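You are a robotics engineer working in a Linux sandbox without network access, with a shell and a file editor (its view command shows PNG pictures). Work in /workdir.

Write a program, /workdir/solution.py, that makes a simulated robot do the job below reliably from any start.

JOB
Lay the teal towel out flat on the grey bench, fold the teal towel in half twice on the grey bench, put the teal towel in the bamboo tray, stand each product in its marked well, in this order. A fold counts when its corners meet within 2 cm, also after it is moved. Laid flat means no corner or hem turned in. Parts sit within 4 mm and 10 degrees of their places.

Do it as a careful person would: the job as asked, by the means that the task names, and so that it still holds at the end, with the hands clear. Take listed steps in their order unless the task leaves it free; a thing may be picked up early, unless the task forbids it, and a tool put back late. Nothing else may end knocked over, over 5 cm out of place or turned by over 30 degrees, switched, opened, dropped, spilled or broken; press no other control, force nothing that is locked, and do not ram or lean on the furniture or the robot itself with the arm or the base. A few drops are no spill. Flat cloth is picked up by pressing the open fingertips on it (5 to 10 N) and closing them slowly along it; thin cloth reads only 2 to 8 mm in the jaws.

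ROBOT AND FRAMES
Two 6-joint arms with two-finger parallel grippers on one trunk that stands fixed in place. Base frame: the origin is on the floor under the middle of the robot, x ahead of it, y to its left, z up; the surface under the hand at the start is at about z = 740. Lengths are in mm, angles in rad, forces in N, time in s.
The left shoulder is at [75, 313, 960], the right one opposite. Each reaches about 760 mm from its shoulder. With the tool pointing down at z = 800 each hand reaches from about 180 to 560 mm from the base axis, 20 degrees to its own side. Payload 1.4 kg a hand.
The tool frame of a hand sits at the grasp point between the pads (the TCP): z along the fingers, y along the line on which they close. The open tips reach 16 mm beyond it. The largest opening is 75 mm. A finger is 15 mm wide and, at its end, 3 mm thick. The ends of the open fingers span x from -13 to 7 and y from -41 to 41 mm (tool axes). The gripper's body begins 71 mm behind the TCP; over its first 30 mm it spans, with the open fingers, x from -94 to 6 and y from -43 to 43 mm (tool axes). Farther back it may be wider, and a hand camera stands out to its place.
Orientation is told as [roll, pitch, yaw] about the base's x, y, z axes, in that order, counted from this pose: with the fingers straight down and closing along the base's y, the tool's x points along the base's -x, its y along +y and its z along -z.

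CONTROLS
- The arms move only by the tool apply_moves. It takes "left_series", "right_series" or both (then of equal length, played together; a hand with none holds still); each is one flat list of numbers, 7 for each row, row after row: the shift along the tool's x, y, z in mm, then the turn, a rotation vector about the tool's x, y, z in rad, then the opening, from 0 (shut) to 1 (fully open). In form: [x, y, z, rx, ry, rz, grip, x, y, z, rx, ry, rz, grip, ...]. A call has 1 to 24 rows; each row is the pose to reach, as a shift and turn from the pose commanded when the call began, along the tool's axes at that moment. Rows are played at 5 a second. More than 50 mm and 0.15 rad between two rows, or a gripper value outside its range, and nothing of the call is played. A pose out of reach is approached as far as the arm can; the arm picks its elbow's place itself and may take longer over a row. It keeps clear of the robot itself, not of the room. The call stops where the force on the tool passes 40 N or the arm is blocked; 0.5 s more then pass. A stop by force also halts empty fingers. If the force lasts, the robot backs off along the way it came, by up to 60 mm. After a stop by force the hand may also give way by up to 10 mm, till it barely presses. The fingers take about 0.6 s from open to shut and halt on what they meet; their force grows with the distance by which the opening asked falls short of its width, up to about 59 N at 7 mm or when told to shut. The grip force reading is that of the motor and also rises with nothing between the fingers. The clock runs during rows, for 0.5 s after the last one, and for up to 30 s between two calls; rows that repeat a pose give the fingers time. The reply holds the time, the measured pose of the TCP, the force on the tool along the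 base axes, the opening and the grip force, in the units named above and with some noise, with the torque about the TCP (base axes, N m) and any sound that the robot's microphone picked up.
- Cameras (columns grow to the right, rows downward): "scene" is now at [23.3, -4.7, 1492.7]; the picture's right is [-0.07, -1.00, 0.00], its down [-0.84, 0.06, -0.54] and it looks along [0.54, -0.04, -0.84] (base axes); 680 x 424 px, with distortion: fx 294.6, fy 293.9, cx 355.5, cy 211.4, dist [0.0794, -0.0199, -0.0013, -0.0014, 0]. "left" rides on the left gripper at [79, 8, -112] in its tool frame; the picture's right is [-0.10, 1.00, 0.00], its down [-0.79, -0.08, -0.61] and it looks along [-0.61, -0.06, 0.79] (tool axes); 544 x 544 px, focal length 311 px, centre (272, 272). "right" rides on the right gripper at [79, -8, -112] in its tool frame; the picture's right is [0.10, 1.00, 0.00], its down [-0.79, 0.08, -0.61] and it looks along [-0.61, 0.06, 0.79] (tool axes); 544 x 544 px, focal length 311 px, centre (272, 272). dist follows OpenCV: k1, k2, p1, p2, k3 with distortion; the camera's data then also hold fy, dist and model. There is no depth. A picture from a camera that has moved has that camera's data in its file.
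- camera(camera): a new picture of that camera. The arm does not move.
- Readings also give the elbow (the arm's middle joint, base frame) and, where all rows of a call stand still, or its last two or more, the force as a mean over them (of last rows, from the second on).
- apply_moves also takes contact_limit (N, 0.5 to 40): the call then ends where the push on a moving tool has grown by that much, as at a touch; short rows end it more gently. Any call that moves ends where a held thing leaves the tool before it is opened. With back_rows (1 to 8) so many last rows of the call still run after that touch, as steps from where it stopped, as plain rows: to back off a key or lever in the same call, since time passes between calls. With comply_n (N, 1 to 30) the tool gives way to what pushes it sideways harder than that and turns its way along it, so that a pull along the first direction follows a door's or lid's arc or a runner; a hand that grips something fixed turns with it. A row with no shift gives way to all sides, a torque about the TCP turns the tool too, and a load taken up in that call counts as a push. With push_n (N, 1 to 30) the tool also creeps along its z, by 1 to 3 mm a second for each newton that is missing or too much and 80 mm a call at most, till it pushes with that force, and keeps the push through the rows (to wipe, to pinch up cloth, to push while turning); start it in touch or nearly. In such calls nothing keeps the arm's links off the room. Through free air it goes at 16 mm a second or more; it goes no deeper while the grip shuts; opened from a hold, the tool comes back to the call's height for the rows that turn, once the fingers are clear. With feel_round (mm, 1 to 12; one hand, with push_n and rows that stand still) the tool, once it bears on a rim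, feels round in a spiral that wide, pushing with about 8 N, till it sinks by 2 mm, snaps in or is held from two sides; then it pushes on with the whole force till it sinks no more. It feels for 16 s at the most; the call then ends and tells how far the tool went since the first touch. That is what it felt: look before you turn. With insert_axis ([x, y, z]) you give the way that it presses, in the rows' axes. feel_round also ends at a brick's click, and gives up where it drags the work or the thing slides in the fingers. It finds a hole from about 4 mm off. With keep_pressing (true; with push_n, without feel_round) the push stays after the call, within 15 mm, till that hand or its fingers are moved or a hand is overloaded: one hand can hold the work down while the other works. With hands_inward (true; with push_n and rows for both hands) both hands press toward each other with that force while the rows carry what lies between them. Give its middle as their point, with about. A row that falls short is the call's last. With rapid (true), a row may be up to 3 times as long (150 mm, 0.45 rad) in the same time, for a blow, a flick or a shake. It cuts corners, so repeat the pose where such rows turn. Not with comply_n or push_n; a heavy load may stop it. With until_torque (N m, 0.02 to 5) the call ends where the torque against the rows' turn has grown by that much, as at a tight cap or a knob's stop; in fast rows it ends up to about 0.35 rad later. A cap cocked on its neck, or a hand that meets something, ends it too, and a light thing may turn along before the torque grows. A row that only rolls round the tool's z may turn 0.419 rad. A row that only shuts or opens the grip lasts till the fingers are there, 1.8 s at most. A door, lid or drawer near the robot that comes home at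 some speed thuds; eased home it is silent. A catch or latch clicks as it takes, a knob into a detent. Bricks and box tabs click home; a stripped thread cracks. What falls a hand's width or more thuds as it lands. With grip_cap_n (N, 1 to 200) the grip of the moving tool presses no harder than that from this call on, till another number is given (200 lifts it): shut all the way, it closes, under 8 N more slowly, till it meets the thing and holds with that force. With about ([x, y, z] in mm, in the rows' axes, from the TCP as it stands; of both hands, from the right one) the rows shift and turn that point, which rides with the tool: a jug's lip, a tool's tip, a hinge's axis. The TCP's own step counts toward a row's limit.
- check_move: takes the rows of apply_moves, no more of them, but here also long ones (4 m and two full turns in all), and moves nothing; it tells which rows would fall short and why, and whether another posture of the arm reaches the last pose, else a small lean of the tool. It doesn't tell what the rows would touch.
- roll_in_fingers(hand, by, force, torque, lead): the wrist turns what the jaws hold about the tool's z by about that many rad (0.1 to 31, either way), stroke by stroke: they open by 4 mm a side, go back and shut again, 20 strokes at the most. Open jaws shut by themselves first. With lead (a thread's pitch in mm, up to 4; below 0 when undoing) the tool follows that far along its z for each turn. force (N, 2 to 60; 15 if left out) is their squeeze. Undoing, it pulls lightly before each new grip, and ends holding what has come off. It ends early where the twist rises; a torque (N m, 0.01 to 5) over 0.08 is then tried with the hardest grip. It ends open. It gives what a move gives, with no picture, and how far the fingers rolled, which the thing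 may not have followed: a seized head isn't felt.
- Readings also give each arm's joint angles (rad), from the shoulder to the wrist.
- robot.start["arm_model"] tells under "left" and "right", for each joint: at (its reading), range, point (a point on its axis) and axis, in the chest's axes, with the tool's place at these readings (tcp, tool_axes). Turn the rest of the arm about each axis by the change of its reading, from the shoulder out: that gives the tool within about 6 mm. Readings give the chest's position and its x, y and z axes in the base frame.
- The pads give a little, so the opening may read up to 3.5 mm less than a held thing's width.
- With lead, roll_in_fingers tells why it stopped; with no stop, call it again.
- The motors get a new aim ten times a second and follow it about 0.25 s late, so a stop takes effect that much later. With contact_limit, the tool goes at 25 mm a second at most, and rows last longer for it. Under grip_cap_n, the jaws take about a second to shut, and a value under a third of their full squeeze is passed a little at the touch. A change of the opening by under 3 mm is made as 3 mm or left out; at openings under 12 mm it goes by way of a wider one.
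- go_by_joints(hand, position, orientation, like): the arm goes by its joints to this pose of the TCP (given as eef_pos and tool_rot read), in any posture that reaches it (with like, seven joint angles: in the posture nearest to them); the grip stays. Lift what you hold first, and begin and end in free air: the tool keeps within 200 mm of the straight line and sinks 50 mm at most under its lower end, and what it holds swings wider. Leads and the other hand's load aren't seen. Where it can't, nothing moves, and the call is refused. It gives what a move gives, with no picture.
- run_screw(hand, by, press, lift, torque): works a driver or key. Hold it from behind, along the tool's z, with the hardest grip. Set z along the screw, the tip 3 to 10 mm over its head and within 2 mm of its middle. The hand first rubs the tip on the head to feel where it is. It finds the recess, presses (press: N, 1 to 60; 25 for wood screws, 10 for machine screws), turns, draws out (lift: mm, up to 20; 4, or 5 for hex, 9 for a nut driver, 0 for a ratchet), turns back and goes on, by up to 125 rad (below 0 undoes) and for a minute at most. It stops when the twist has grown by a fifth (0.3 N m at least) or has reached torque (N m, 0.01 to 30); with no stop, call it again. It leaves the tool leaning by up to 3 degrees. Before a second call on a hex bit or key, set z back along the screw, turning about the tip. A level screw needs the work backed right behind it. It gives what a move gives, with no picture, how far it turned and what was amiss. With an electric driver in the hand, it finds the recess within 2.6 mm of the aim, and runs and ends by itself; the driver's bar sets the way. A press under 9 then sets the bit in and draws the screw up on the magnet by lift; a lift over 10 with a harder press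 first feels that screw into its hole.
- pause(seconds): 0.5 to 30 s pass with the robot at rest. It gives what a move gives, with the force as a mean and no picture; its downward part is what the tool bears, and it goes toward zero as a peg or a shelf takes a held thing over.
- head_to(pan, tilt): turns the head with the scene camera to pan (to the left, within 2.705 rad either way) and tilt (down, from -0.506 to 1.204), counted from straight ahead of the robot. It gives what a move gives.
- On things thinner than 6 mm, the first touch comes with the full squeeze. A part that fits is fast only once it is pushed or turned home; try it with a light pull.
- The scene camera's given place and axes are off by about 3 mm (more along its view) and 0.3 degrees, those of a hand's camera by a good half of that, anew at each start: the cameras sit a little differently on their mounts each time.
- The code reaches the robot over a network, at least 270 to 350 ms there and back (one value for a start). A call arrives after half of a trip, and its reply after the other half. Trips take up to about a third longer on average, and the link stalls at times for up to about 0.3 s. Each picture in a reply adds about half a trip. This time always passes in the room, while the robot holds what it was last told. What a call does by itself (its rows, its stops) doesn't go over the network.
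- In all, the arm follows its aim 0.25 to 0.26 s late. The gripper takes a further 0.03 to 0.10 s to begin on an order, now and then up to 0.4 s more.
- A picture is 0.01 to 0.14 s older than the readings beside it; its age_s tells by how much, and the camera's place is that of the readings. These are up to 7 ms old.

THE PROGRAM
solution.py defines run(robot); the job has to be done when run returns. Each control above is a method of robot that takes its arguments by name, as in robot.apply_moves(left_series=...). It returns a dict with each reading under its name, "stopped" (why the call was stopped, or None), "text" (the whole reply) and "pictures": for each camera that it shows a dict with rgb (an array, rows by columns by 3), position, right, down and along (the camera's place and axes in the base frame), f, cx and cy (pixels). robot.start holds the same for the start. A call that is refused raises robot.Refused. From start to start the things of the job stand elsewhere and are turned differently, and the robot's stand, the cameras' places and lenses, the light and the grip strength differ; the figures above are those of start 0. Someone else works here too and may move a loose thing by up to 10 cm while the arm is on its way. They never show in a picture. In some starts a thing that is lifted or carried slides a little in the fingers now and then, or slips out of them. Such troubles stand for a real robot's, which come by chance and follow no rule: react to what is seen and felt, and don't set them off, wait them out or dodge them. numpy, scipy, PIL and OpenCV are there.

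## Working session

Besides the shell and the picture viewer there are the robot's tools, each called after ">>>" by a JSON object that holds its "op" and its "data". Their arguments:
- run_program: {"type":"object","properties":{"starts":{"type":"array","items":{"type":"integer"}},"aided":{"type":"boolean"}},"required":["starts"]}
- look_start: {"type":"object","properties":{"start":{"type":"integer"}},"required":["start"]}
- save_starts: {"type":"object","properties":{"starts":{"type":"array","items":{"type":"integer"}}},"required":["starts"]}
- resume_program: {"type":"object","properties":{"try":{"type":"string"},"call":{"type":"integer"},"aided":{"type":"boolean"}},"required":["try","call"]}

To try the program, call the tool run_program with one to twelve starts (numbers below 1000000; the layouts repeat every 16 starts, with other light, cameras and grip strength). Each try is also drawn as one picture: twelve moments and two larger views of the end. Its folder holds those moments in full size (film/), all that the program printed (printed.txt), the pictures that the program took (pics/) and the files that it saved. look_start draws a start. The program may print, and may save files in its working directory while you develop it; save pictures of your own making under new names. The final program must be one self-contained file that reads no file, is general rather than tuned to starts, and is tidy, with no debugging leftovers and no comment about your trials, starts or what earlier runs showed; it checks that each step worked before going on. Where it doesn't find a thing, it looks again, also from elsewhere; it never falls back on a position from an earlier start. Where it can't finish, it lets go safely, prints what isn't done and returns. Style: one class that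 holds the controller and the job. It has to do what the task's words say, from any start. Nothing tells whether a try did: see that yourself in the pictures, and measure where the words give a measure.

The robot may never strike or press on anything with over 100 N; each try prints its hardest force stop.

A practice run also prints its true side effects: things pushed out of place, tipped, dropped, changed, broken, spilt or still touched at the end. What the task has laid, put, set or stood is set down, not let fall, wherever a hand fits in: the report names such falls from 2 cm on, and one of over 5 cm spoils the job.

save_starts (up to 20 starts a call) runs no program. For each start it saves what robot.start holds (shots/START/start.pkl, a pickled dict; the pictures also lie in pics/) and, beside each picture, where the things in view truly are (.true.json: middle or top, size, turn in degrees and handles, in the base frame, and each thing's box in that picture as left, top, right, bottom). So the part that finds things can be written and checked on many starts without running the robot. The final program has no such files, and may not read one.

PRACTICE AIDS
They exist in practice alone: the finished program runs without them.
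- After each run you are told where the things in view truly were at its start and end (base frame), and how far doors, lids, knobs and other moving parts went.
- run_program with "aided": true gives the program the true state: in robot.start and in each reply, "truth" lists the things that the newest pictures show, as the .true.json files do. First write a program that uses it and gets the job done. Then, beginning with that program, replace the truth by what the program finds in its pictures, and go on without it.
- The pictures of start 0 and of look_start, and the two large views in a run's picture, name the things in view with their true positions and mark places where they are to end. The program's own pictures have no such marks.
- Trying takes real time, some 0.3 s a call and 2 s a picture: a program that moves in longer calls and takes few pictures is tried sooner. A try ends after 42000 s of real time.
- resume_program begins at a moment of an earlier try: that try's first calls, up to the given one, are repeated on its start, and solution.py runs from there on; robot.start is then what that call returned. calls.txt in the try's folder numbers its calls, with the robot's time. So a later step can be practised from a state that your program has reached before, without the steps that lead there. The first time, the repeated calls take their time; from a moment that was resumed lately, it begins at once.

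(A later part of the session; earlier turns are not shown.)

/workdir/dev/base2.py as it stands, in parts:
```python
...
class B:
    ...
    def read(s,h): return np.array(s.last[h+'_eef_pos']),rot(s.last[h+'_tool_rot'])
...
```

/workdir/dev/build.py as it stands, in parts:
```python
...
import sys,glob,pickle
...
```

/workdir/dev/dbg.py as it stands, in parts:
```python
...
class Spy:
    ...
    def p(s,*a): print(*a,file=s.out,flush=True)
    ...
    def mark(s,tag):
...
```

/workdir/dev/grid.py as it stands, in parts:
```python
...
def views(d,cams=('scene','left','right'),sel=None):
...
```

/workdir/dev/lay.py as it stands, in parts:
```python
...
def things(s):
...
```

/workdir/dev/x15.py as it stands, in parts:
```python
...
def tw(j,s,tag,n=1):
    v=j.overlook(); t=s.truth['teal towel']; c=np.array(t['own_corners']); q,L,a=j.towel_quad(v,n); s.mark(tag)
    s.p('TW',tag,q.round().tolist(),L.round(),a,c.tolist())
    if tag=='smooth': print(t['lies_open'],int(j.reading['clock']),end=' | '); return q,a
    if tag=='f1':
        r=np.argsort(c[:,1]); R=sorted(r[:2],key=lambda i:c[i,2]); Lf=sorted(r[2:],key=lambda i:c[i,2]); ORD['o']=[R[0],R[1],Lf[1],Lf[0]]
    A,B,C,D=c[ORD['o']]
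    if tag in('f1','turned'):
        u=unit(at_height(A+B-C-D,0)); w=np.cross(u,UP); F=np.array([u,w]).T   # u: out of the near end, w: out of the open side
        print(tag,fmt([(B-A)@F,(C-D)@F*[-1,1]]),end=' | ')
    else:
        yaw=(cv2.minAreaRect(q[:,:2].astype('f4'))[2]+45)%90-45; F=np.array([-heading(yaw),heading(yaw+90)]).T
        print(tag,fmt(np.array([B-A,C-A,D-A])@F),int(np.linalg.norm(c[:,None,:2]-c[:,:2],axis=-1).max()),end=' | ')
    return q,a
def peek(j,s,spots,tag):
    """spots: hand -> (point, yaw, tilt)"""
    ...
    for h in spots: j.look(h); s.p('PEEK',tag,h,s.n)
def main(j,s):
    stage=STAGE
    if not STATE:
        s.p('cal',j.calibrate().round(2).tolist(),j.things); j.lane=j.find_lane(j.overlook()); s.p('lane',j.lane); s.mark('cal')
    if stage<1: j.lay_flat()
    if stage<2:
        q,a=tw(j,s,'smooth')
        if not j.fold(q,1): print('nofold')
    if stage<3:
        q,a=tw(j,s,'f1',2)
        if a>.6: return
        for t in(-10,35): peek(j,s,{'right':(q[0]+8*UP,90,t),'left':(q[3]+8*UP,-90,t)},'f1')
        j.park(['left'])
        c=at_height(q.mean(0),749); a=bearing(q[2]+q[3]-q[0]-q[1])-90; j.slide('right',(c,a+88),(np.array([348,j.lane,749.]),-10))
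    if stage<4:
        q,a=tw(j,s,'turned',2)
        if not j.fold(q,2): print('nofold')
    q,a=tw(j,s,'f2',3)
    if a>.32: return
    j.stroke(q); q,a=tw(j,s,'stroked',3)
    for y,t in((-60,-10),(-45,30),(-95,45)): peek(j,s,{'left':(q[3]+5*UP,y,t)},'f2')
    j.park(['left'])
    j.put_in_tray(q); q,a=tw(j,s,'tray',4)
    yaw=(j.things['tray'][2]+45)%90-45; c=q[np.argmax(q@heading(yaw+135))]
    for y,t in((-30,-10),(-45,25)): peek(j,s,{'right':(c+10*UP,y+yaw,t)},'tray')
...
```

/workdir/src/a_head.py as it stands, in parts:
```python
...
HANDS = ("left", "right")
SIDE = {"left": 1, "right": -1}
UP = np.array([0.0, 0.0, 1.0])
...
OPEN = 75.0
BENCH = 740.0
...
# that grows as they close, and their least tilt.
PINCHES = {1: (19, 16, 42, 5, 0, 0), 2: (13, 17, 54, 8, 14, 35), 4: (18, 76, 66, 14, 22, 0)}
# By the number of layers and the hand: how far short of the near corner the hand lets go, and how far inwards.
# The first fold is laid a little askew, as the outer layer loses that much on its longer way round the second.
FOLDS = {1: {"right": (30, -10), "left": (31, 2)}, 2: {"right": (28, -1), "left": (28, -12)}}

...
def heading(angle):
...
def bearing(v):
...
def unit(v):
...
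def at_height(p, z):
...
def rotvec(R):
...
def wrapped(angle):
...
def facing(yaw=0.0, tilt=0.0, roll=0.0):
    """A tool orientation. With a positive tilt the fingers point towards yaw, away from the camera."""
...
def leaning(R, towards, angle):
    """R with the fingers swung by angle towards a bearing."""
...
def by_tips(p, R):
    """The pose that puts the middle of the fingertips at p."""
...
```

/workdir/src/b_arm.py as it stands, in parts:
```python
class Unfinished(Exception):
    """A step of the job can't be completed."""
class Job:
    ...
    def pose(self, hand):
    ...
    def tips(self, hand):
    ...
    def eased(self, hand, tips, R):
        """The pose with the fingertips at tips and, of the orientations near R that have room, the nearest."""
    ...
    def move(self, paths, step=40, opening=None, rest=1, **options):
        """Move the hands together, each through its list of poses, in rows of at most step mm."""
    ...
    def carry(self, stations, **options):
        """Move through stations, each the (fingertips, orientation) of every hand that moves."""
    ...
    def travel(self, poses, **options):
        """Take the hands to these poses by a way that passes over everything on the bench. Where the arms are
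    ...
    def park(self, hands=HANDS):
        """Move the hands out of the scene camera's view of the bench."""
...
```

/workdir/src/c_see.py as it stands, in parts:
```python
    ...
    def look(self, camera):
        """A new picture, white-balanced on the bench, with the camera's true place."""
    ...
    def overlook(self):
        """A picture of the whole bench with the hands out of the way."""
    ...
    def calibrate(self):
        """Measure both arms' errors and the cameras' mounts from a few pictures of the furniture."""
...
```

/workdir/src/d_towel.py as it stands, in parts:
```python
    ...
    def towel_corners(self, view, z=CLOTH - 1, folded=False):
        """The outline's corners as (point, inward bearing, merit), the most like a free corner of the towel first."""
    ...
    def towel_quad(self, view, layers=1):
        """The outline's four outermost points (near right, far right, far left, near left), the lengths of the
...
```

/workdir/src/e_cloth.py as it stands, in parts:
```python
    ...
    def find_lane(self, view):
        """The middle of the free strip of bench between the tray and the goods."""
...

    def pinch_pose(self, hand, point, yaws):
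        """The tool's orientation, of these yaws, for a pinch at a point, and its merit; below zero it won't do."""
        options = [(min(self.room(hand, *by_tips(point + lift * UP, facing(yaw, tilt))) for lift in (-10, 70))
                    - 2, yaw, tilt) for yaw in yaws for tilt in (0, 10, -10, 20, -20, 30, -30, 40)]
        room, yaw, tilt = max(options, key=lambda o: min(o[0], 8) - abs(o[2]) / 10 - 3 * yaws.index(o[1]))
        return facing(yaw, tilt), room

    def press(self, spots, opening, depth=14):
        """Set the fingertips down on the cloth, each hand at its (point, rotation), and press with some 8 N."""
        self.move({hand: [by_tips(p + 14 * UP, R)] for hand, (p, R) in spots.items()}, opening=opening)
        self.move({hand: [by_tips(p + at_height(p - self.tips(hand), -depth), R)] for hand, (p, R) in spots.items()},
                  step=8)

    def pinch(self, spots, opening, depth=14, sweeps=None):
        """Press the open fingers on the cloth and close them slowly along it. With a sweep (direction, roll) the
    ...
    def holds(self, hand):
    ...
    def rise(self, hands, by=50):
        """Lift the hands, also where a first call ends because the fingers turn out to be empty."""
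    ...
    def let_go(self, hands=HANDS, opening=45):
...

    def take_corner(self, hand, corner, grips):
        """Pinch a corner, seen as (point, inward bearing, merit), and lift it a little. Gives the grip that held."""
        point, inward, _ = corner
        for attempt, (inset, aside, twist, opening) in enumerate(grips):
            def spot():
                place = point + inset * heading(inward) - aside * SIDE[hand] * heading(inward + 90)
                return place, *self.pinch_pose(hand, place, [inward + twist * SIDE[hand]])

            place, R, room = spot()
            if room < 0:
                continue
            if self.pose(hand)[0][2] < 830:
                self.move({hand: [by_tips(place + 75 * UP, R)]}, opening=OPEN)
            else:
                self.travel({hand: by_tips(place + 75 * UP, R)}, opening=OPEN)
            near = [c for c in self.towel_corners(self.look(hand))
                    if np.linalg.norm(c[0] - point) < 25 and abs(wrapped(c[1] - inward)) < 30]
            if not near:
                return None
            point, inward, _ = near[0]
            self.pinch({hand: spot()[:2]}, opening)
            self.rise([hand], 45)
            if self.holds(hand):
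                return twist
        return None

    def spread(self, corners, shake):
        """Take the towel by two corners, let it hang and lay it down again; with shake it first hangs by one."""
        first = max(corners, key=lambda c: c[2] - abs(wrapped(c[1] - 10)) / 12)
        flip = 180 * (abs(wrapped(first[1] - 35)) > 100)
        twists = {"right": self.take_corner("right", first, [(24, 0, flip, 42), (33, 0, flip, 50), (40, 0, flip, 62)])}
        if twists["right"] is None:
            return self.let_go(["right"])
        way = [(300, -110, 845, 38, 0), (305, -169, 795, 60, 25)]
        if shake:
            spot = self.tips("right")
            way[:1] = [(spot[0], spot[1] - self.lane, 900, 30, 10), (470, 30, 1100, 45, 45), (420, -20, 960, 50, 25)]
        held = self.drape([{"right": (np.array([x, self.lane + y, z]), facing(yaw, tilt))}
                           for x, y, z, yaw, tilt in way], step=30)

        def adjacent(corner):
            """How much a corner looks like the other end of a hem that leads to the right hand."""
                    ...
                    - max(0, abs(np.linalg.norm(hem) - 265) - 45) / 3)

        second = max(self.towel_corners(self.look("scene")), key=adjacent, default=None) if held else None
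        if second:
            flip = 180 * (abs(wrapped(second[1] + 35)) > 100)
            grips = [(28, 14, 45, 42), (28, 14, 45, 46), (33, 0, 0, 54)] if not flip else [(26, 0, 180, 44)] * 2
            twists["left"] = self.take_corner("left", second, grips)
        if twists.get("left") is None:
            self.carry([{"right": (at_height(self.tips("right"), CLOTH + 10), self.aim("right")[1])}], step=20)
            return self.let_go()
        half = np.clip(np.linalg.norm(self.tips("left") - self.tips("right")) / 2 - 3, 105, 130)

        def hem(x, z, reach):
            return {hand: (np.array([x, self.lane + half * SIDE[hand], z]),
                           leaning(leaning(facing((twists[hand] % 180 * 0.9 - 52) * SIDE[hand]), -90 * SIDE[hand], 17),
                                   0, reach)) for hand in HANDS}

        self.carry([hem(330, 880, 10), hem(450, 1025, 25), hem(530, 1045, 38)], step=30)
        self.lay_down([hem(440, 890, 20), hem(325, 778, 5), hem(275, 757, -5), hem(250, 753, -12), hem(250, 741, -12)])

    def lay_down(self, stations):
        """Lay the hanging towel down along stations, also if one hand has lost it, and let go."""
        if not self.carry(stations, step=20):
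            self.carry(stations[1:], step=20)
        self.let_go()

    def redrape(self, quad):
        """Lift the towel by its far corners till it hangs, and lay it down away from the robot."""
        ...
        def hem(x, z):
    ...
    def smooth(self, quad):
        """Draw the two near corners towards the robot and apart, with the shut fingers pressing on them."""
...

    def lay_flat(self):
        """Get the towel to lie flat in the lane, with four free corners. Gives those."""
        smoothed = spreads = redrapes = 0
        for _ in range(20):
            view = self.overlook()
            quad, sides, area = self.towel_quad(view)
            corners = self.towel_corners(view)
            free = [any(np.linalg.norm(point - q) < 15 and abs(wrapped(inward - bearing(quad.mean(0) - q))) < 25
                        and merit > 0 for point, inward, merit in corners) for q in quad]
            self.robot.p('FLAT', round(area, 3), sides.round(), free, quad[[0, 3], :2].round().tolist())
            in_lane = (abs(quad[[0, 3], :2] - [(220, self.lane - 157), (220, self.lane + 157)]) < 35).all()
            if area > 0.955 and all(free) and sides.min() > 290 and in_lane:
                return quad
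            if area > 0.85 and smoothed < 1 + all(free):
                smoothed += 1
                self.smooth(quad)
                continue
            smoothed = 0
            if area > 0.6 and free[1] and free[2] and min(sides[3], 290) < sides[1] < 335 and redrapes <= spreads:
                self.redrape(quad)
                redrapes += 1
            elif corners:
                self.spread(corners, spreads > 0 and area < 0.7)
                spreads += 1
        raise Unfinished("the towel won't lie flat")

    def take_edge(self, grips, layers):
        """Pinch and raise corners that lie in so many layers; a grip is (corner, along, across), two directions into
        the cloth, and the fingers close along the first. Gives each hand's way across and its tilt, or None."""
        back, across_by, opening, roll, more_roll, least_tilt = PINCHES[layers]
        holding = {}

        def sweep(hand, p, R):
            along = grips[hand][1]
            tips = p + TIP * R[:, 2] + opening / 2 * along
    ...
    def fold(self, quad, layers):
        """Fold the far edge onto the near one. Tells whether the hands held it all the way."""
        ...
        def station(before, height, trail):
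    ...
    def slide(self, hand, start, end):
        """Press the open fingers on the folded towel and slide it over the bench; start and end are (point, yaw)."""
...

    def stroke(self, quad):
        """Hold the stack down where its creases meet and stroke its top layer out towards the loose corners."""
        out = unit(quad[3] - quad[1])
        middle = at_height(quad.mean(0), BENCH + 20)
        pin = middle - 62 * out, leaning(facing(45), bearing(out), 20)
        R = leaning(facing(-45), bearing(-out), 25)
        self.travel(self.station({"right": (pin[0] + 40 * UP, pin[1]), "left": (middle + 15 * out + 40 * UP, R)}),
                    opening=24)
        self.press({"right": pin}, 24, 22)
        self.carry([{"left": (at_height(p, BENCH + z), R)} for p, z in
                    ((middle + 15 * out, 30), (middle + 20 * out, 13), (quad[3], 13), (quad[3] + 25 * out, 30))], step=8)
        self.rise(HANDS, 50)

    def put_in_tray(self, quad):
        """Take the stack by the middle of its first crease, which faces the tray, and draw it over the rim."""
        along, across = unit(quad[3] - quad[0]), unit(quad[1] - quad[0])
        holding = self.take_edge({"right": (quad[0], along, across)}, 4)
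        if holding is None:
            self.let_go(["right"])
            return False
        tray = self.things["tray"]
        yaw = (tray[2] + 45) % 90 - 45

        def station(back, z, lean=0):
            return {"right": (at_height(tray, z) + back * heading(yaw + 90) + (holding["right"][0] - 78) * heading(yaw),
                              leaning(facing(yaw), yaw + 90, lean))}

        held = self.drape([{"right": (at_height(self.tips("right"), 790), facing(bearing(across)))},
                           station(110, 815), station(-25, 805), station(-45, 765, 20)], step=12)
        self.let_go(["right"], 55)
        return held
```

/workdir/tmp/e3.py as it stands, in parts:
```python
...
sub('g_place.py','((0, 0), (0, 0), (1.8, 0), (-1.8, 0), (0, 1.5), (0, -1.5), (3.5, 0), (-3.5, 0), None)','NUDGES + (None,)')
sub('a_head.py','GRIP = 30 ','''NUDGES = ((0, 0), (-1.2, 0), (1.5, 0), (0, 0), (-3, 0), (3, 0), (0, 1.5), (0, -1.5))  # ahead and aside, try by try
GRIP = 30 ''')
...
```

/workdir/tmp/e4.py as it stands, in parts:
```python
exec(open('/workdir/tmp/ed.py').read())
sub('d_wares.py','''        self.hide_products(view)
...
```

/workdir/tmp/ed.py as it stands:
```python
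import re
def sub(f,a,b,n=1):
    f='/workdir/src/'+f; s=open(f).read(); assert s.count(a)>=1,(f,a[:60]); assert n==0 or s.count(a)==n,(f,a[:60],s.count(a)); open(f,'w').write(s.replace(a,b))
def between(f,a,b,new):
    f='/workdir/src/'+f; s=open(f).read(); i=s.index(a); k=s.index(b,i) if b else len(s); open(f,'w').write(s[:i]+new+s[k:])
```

View /workdir/tmp/a.png

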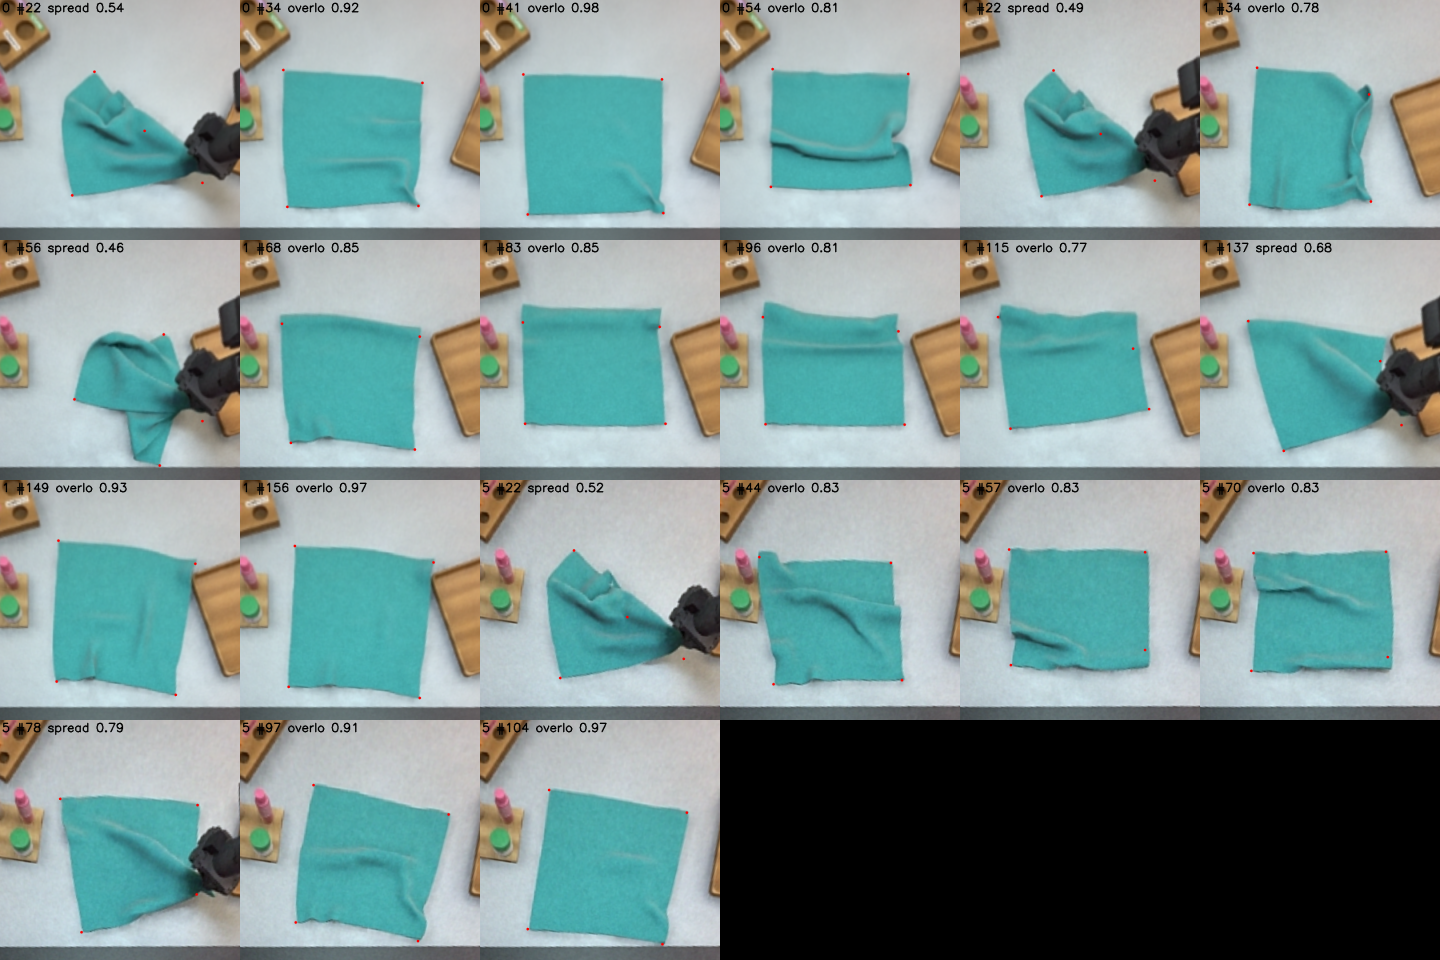

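```bash
cd /workdir; cp -r src src_bak_63; python3 - <<'E'
exec(open('/workdir/tmp/ed.py').read())
sub('a_head.py','2: (13, 17, 54, 8, 14, 35), 4: (18, 76, 66, 14, 22, 0)}','2: (13, 17, 54, 8, 22, 35), 4: (18, 76, 66, 14, 36, 0)}')
sub('a_head.py','"left": (31, 2)}','"left": (31, 7)}')
between('e_cloth.py','    def pinch_pose','    def press','''    def pinch_pose(self, hand, point, yaw):
        """The tool's orientation for a pinch at a point, as upright as there is room for; None if there is none."""
        room, tilt = max(((min(self.room(hand, *by_tips(point + lift * UP, facing(yaw, tilt))) for lift in (-10, 70)), tilt)
                          for tilt in range(-30, 41, 10)), key=lambda option: min(option[0], 10) - abs(option[1]) / 10)
        return facing(yaw, tilt) if room > 2 else None

''')
between('e_cloth.py','    def take_corner','        way = [(300','''    def take_corner(self, hand, corner, grips):
        """Pinch a corner, seen as (point, inward bearing, merit), and lift it a little. Gives the twist of the grip
        that held, or None."""
        point, inward, merit = corner
        for inset, aside, twist, opening in grips:
            def spot():
                place = point + inset * heading(inward) - aside * SIDE[hand] * heading(inward + 90)
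                return place, self.pinch_pose(hand, place, inward + twist * SIDE[hand])

            place, R = spot()
            if R is None:
                continue
            if self.pose(hand)[0][2] < 830:
                self.move({hand: [by_tips(place + 75 * UP, R)]}, opening=OPEN)
            else:
                self.travel({hand: by_tips(place + 75 * UP, R)}, opening=OPEN)
            near = [c for c in self.towel_corners(self.look(hand), point[2])
                    if np.linalg.norm(c[0] - point) < 25 and abs(wrapped(c[1] - inward)) < 30]
            if near:
                point, inward, _ = near[0]
            elif merit > 10:
                return None
            place, better = spot()
            self.pinch({hand: (place, R if better is None else better)}, opening)
            self.rise([hand], 45)
            if self.holds(hand):
                return twist
        return None

    def spread(self, first, shake):
        """Take the towel by this corner and the next, let it hang and lay it down again; with shake it first hangs
        by the one alone. Tells whether the towel was taken up at all."""
        flip = 180 * (abs(wrapped(first[1] - 35)) > 100)
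        twists = {"right": self.take_corner("right", first, [(24, 0, flip, 42), (33, 0, flip, 50), (40, 0, flip, 62)])}
        if twists["right"] is None:
            self.let_go(["right"])
            return False
''')
sub('e_cloth.py','''step=20)
            return self.let_go()
        half''','''step=20)
            self.let_go()
            return True
        half''')
between('e_cloth.py','        self.carry([hem(330, 880, 10)','    def lay_down','''        self.carry([hem(330, 880, 10), hem(450, 1050, 27), hem(535, 1075, 42)], step=30)
        self.lay_down([hem(522, 1040, 37), hem(440, 890, 20), hem(325, 778, 5), hem(275, 757, -5), hem(250, 753, -12),
                       hem(250, 741, -12)])
        return True

''')
between('e_cloth.py','    def lay_flat','    def take_edge','''    def lay_flat(self):
        """Get the towel to lie flat in the lane, with four free corners. Gives those."""
        smoothed = lifts = misses = 0
        for _ in range(30):
            view = self.overlook()
            quad, sides, area = self.towel_quad(view)
            corners = self.towel_corners(view)
            free = [next((c for c in corners if np.linalg.norm(c[0] - q) < 15 and c[2] > 0
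                          and abs(wrapped(c[1] - bearing(quad.mean(0) - q))) < 25), None) for q in quad]
            near, far = (area > 0.6 and free[i] and free[(i + 1) % 4] and 265 < sides[i] < 335 for i in (3, 1))
            self.robot.p('FLAT', round(area, 3), sides.round(), [bool(f) for f in free], quad[[0, 3], :2].round().tolist())
            in_lane = (abs(quad[[0, 3], :2] - [(220, self.lane - 157), (220, self.lane + 157)]) < 35).all()
            if area > 0.955 and all(free) and sides.min() > 290 and in_lane:
                return quad
            if area > (0.72 if near else 0.85) and smoothed < 1 + (area > 0.85):
                smoothed += 1
                self.smooth(quad)
                continue
            smoothed = 0
            if far and (not near or lifts % 3 == 2):
                self.redrape(quad)
            else:
                corners.sort(key=lambda c: abs(wrapped(c[1] - 10)) / 12 - c[2])
                corners = [free[0]] * bool(near) + corners[:3] + [(quad.mean(0), 30, 0)]
                taken = self.spread(corners[misses % len(corners)], lifts > 0 and not near)
                misses = 0 if taken else misses + 1
            lifts += 1
        raise Unfinished("the towel won't lie flat")

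''')
between('e_cloth.py','    def stroke','    def put_in_tray','''    def stroke(self, quad):
        """Hold the stack down where its creases meet and stroke its top layer out towards the loose corners."""
        out, side = unit(quad[3] - quad[2]), unit(quad[3] - quad[0])
        middle = at_height(quad.mean(0), BENCH + 20)
        pin = middle - 44 * (out + side), leaning(facing(45), bearing(out + side), 20)
        R = leaning(facing(-30), bearing(-2 * out - side), 25)
        way = [at_height(middle + ahead * out + aside * side, BENCH + z)
               for ahead, aside, z in ((0, 36, 60), (0, 36, 30), (5, 38, 13), (76, 56, 13), (100, 62, 30))]
        self.travel(self.station({"right": (pin[0] + 40 * UP, pin[1]), "left": (way[0], R)}), opening=24)
        self.press({"right": pin}, 24, 22)
        self.carry([{"left": (p, R)} for p in way[1:]], step=8)
        self.rise(HANDS, 50)

''')
sub('e_cloth.py','''        def station(back, z, lean=0):''','''        def station(back, z, lean=20):''')
sub('e_cloth.py','''(at_height(self.tips("right"), 790), facing(bearing(across)))},''','''(at_height(self.tips("right"), 790), leaning(facing(bearing(across)), bearing(along), 25))},''')
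sub('e_cloth.py','station(-45, 765, 20)]','station(-45, 765, 28)]')
E
python3 - <<'E'
s=open('/workdir/dev/x15.py').read()
s=s[:s.index('def main')]+'''def cycle(j,s):
    q,a=tw(j,s,'smooth')
    if not j.fold(q,1): print('nofold')
    q,a=tw(j,s,'f1',2)
    if a>.6: return
    peek(j,s,{'right':(q[0]+8*UP,90,-10),'left':(q[3]+8*UP,-90,-10)},'f1')
    j.park(['left'])
    c=at_height(q.mean(0),749); a=bearing(q[2]+q[3]-q[0]-q[1])-90; j.slide('right',(c,a+88),(np.array([348,j.lane-45,749.]),-10))
    q,a=tw(j,s,'turned',2)
    if not j.fold(q,2): print('nofold')
    q,a=tw(j,s,'f2',3)
    if a>.32: return
    j.stroke(q); q,a=tw(j,s,'stroked',3)
    tray=j.things['tray']; yaw=(tray[2]+45)%90-45; a=bearing(q[1]+q[2]-q[0]-q[3])
    spot=np.array([np.clip(tray[0]-(j.lane+10-tray[1])*np.tan(np.radians(yaw)),330,430),j.lane+10,757])
    j.slide('right',(at_height(q.mean(0),757),a+30),(spot,0.8*yaw+30)); q,a=tw(j,s,'slid',3)
    j.put_in_tray(q); q,a=tw(j,s,'tray',4)
    c=q[np.argmax(q@heading(yaw+135))]
    for y,t in((-30,-10),(-45,25)): peek(j,s,{'right':(c+10*UP,y+yaw,t)},'tray')
    return at_height(c,757),bearing(q.mean(0)-c),0
def main(j,s):
    s.p('cal',j.calibrate().round(2).tolist(),j.things); j.lane=j.find_lane(j.overlook()); s.p('lane',j.lane); s.mark('cal')
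    over=j.overlook
    def guard():
        if j.reading['clock']>640: raise RuntimeError('long')
        return over()
    j.lay_flat(); c=cycle(j,s); print(int(j.reading['clock']))
    if c: j.spread(c,True)
    j.overlook=guard; s.mark=lambda t:0
    j.lay_flat(); del j.overlook; cycle(j,s)
'''
s=s.replace("    if tag in('f1','turned'):","    if tag=='turned': return q,a\n    if tag in('f1','turned'):")
open('/workdir/dev/x16.py','w').write(s)
E
python3 dev/build.py x16 && python3 - <<'E'
import sys; sys.argv=['']
exec(open('/workdir/dev/grid.py').read().split("if __name__")[0])
j,V=views('/workdir/runs/062_start25',('scene',),lambda i,w:i<20)
for lane in (-124,-60,68):
    for x,z,reach in((450,1050,27),(535,1075,42),(522,1040,37)):
        st={hand:(np.array([x,lane+130*SIDE[hand],z]),leaning(leaning(facing(((45 if hand=='left' else 0)*0.9-52)*SIDE[hand]),-90*SIDE[hand],17),0,reach)) for hand in HANDS}
        P=j.station(st); print(lane,x,z,[round(j.room(h,*P[h])) for h in HANDS],[round(np.degrees(np.linalg.norm(rotvec(P[h][1]@st[h][1].T)))) for h in HANDS])
    print('stroke',[round(j.room('left',*j.eased('left',np.array([x,lane-45+y,753]),leaning(facing(-30),bearing(np.array([2,-1,0])),25)))) for x,y in((360,36),(260,62))], 'f2 left',[round(j.room('left',*j.eased('left',np.array([x,lane-45+61,749]),leaning(facing(-90,35),180,30)))) for x in(492,300)])
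E
```

```text
-124 450 1050 [4, 27] [0, 0]
-124 535 1075 [10, 28] [7, 0]
-124 522 1040 [14, 32] [7, 0]
stroke [20, 2] f2 left [5, 24]
-60 450 1050 [12, 29] [0, 0]
-60 535 1075 [7, 26] [0, 0]
-60 522 1040 [11, 30] [0, 0]
stroke [32, 3] f2 left [6, 36]
68 450 1050 [20, 16] [0, 0]
68 535 1075 [16, 12] [0, 0]
68 522 1040 [21, 16] [0, 0]
stroke [32, 5] f2 left [7, 36]
```

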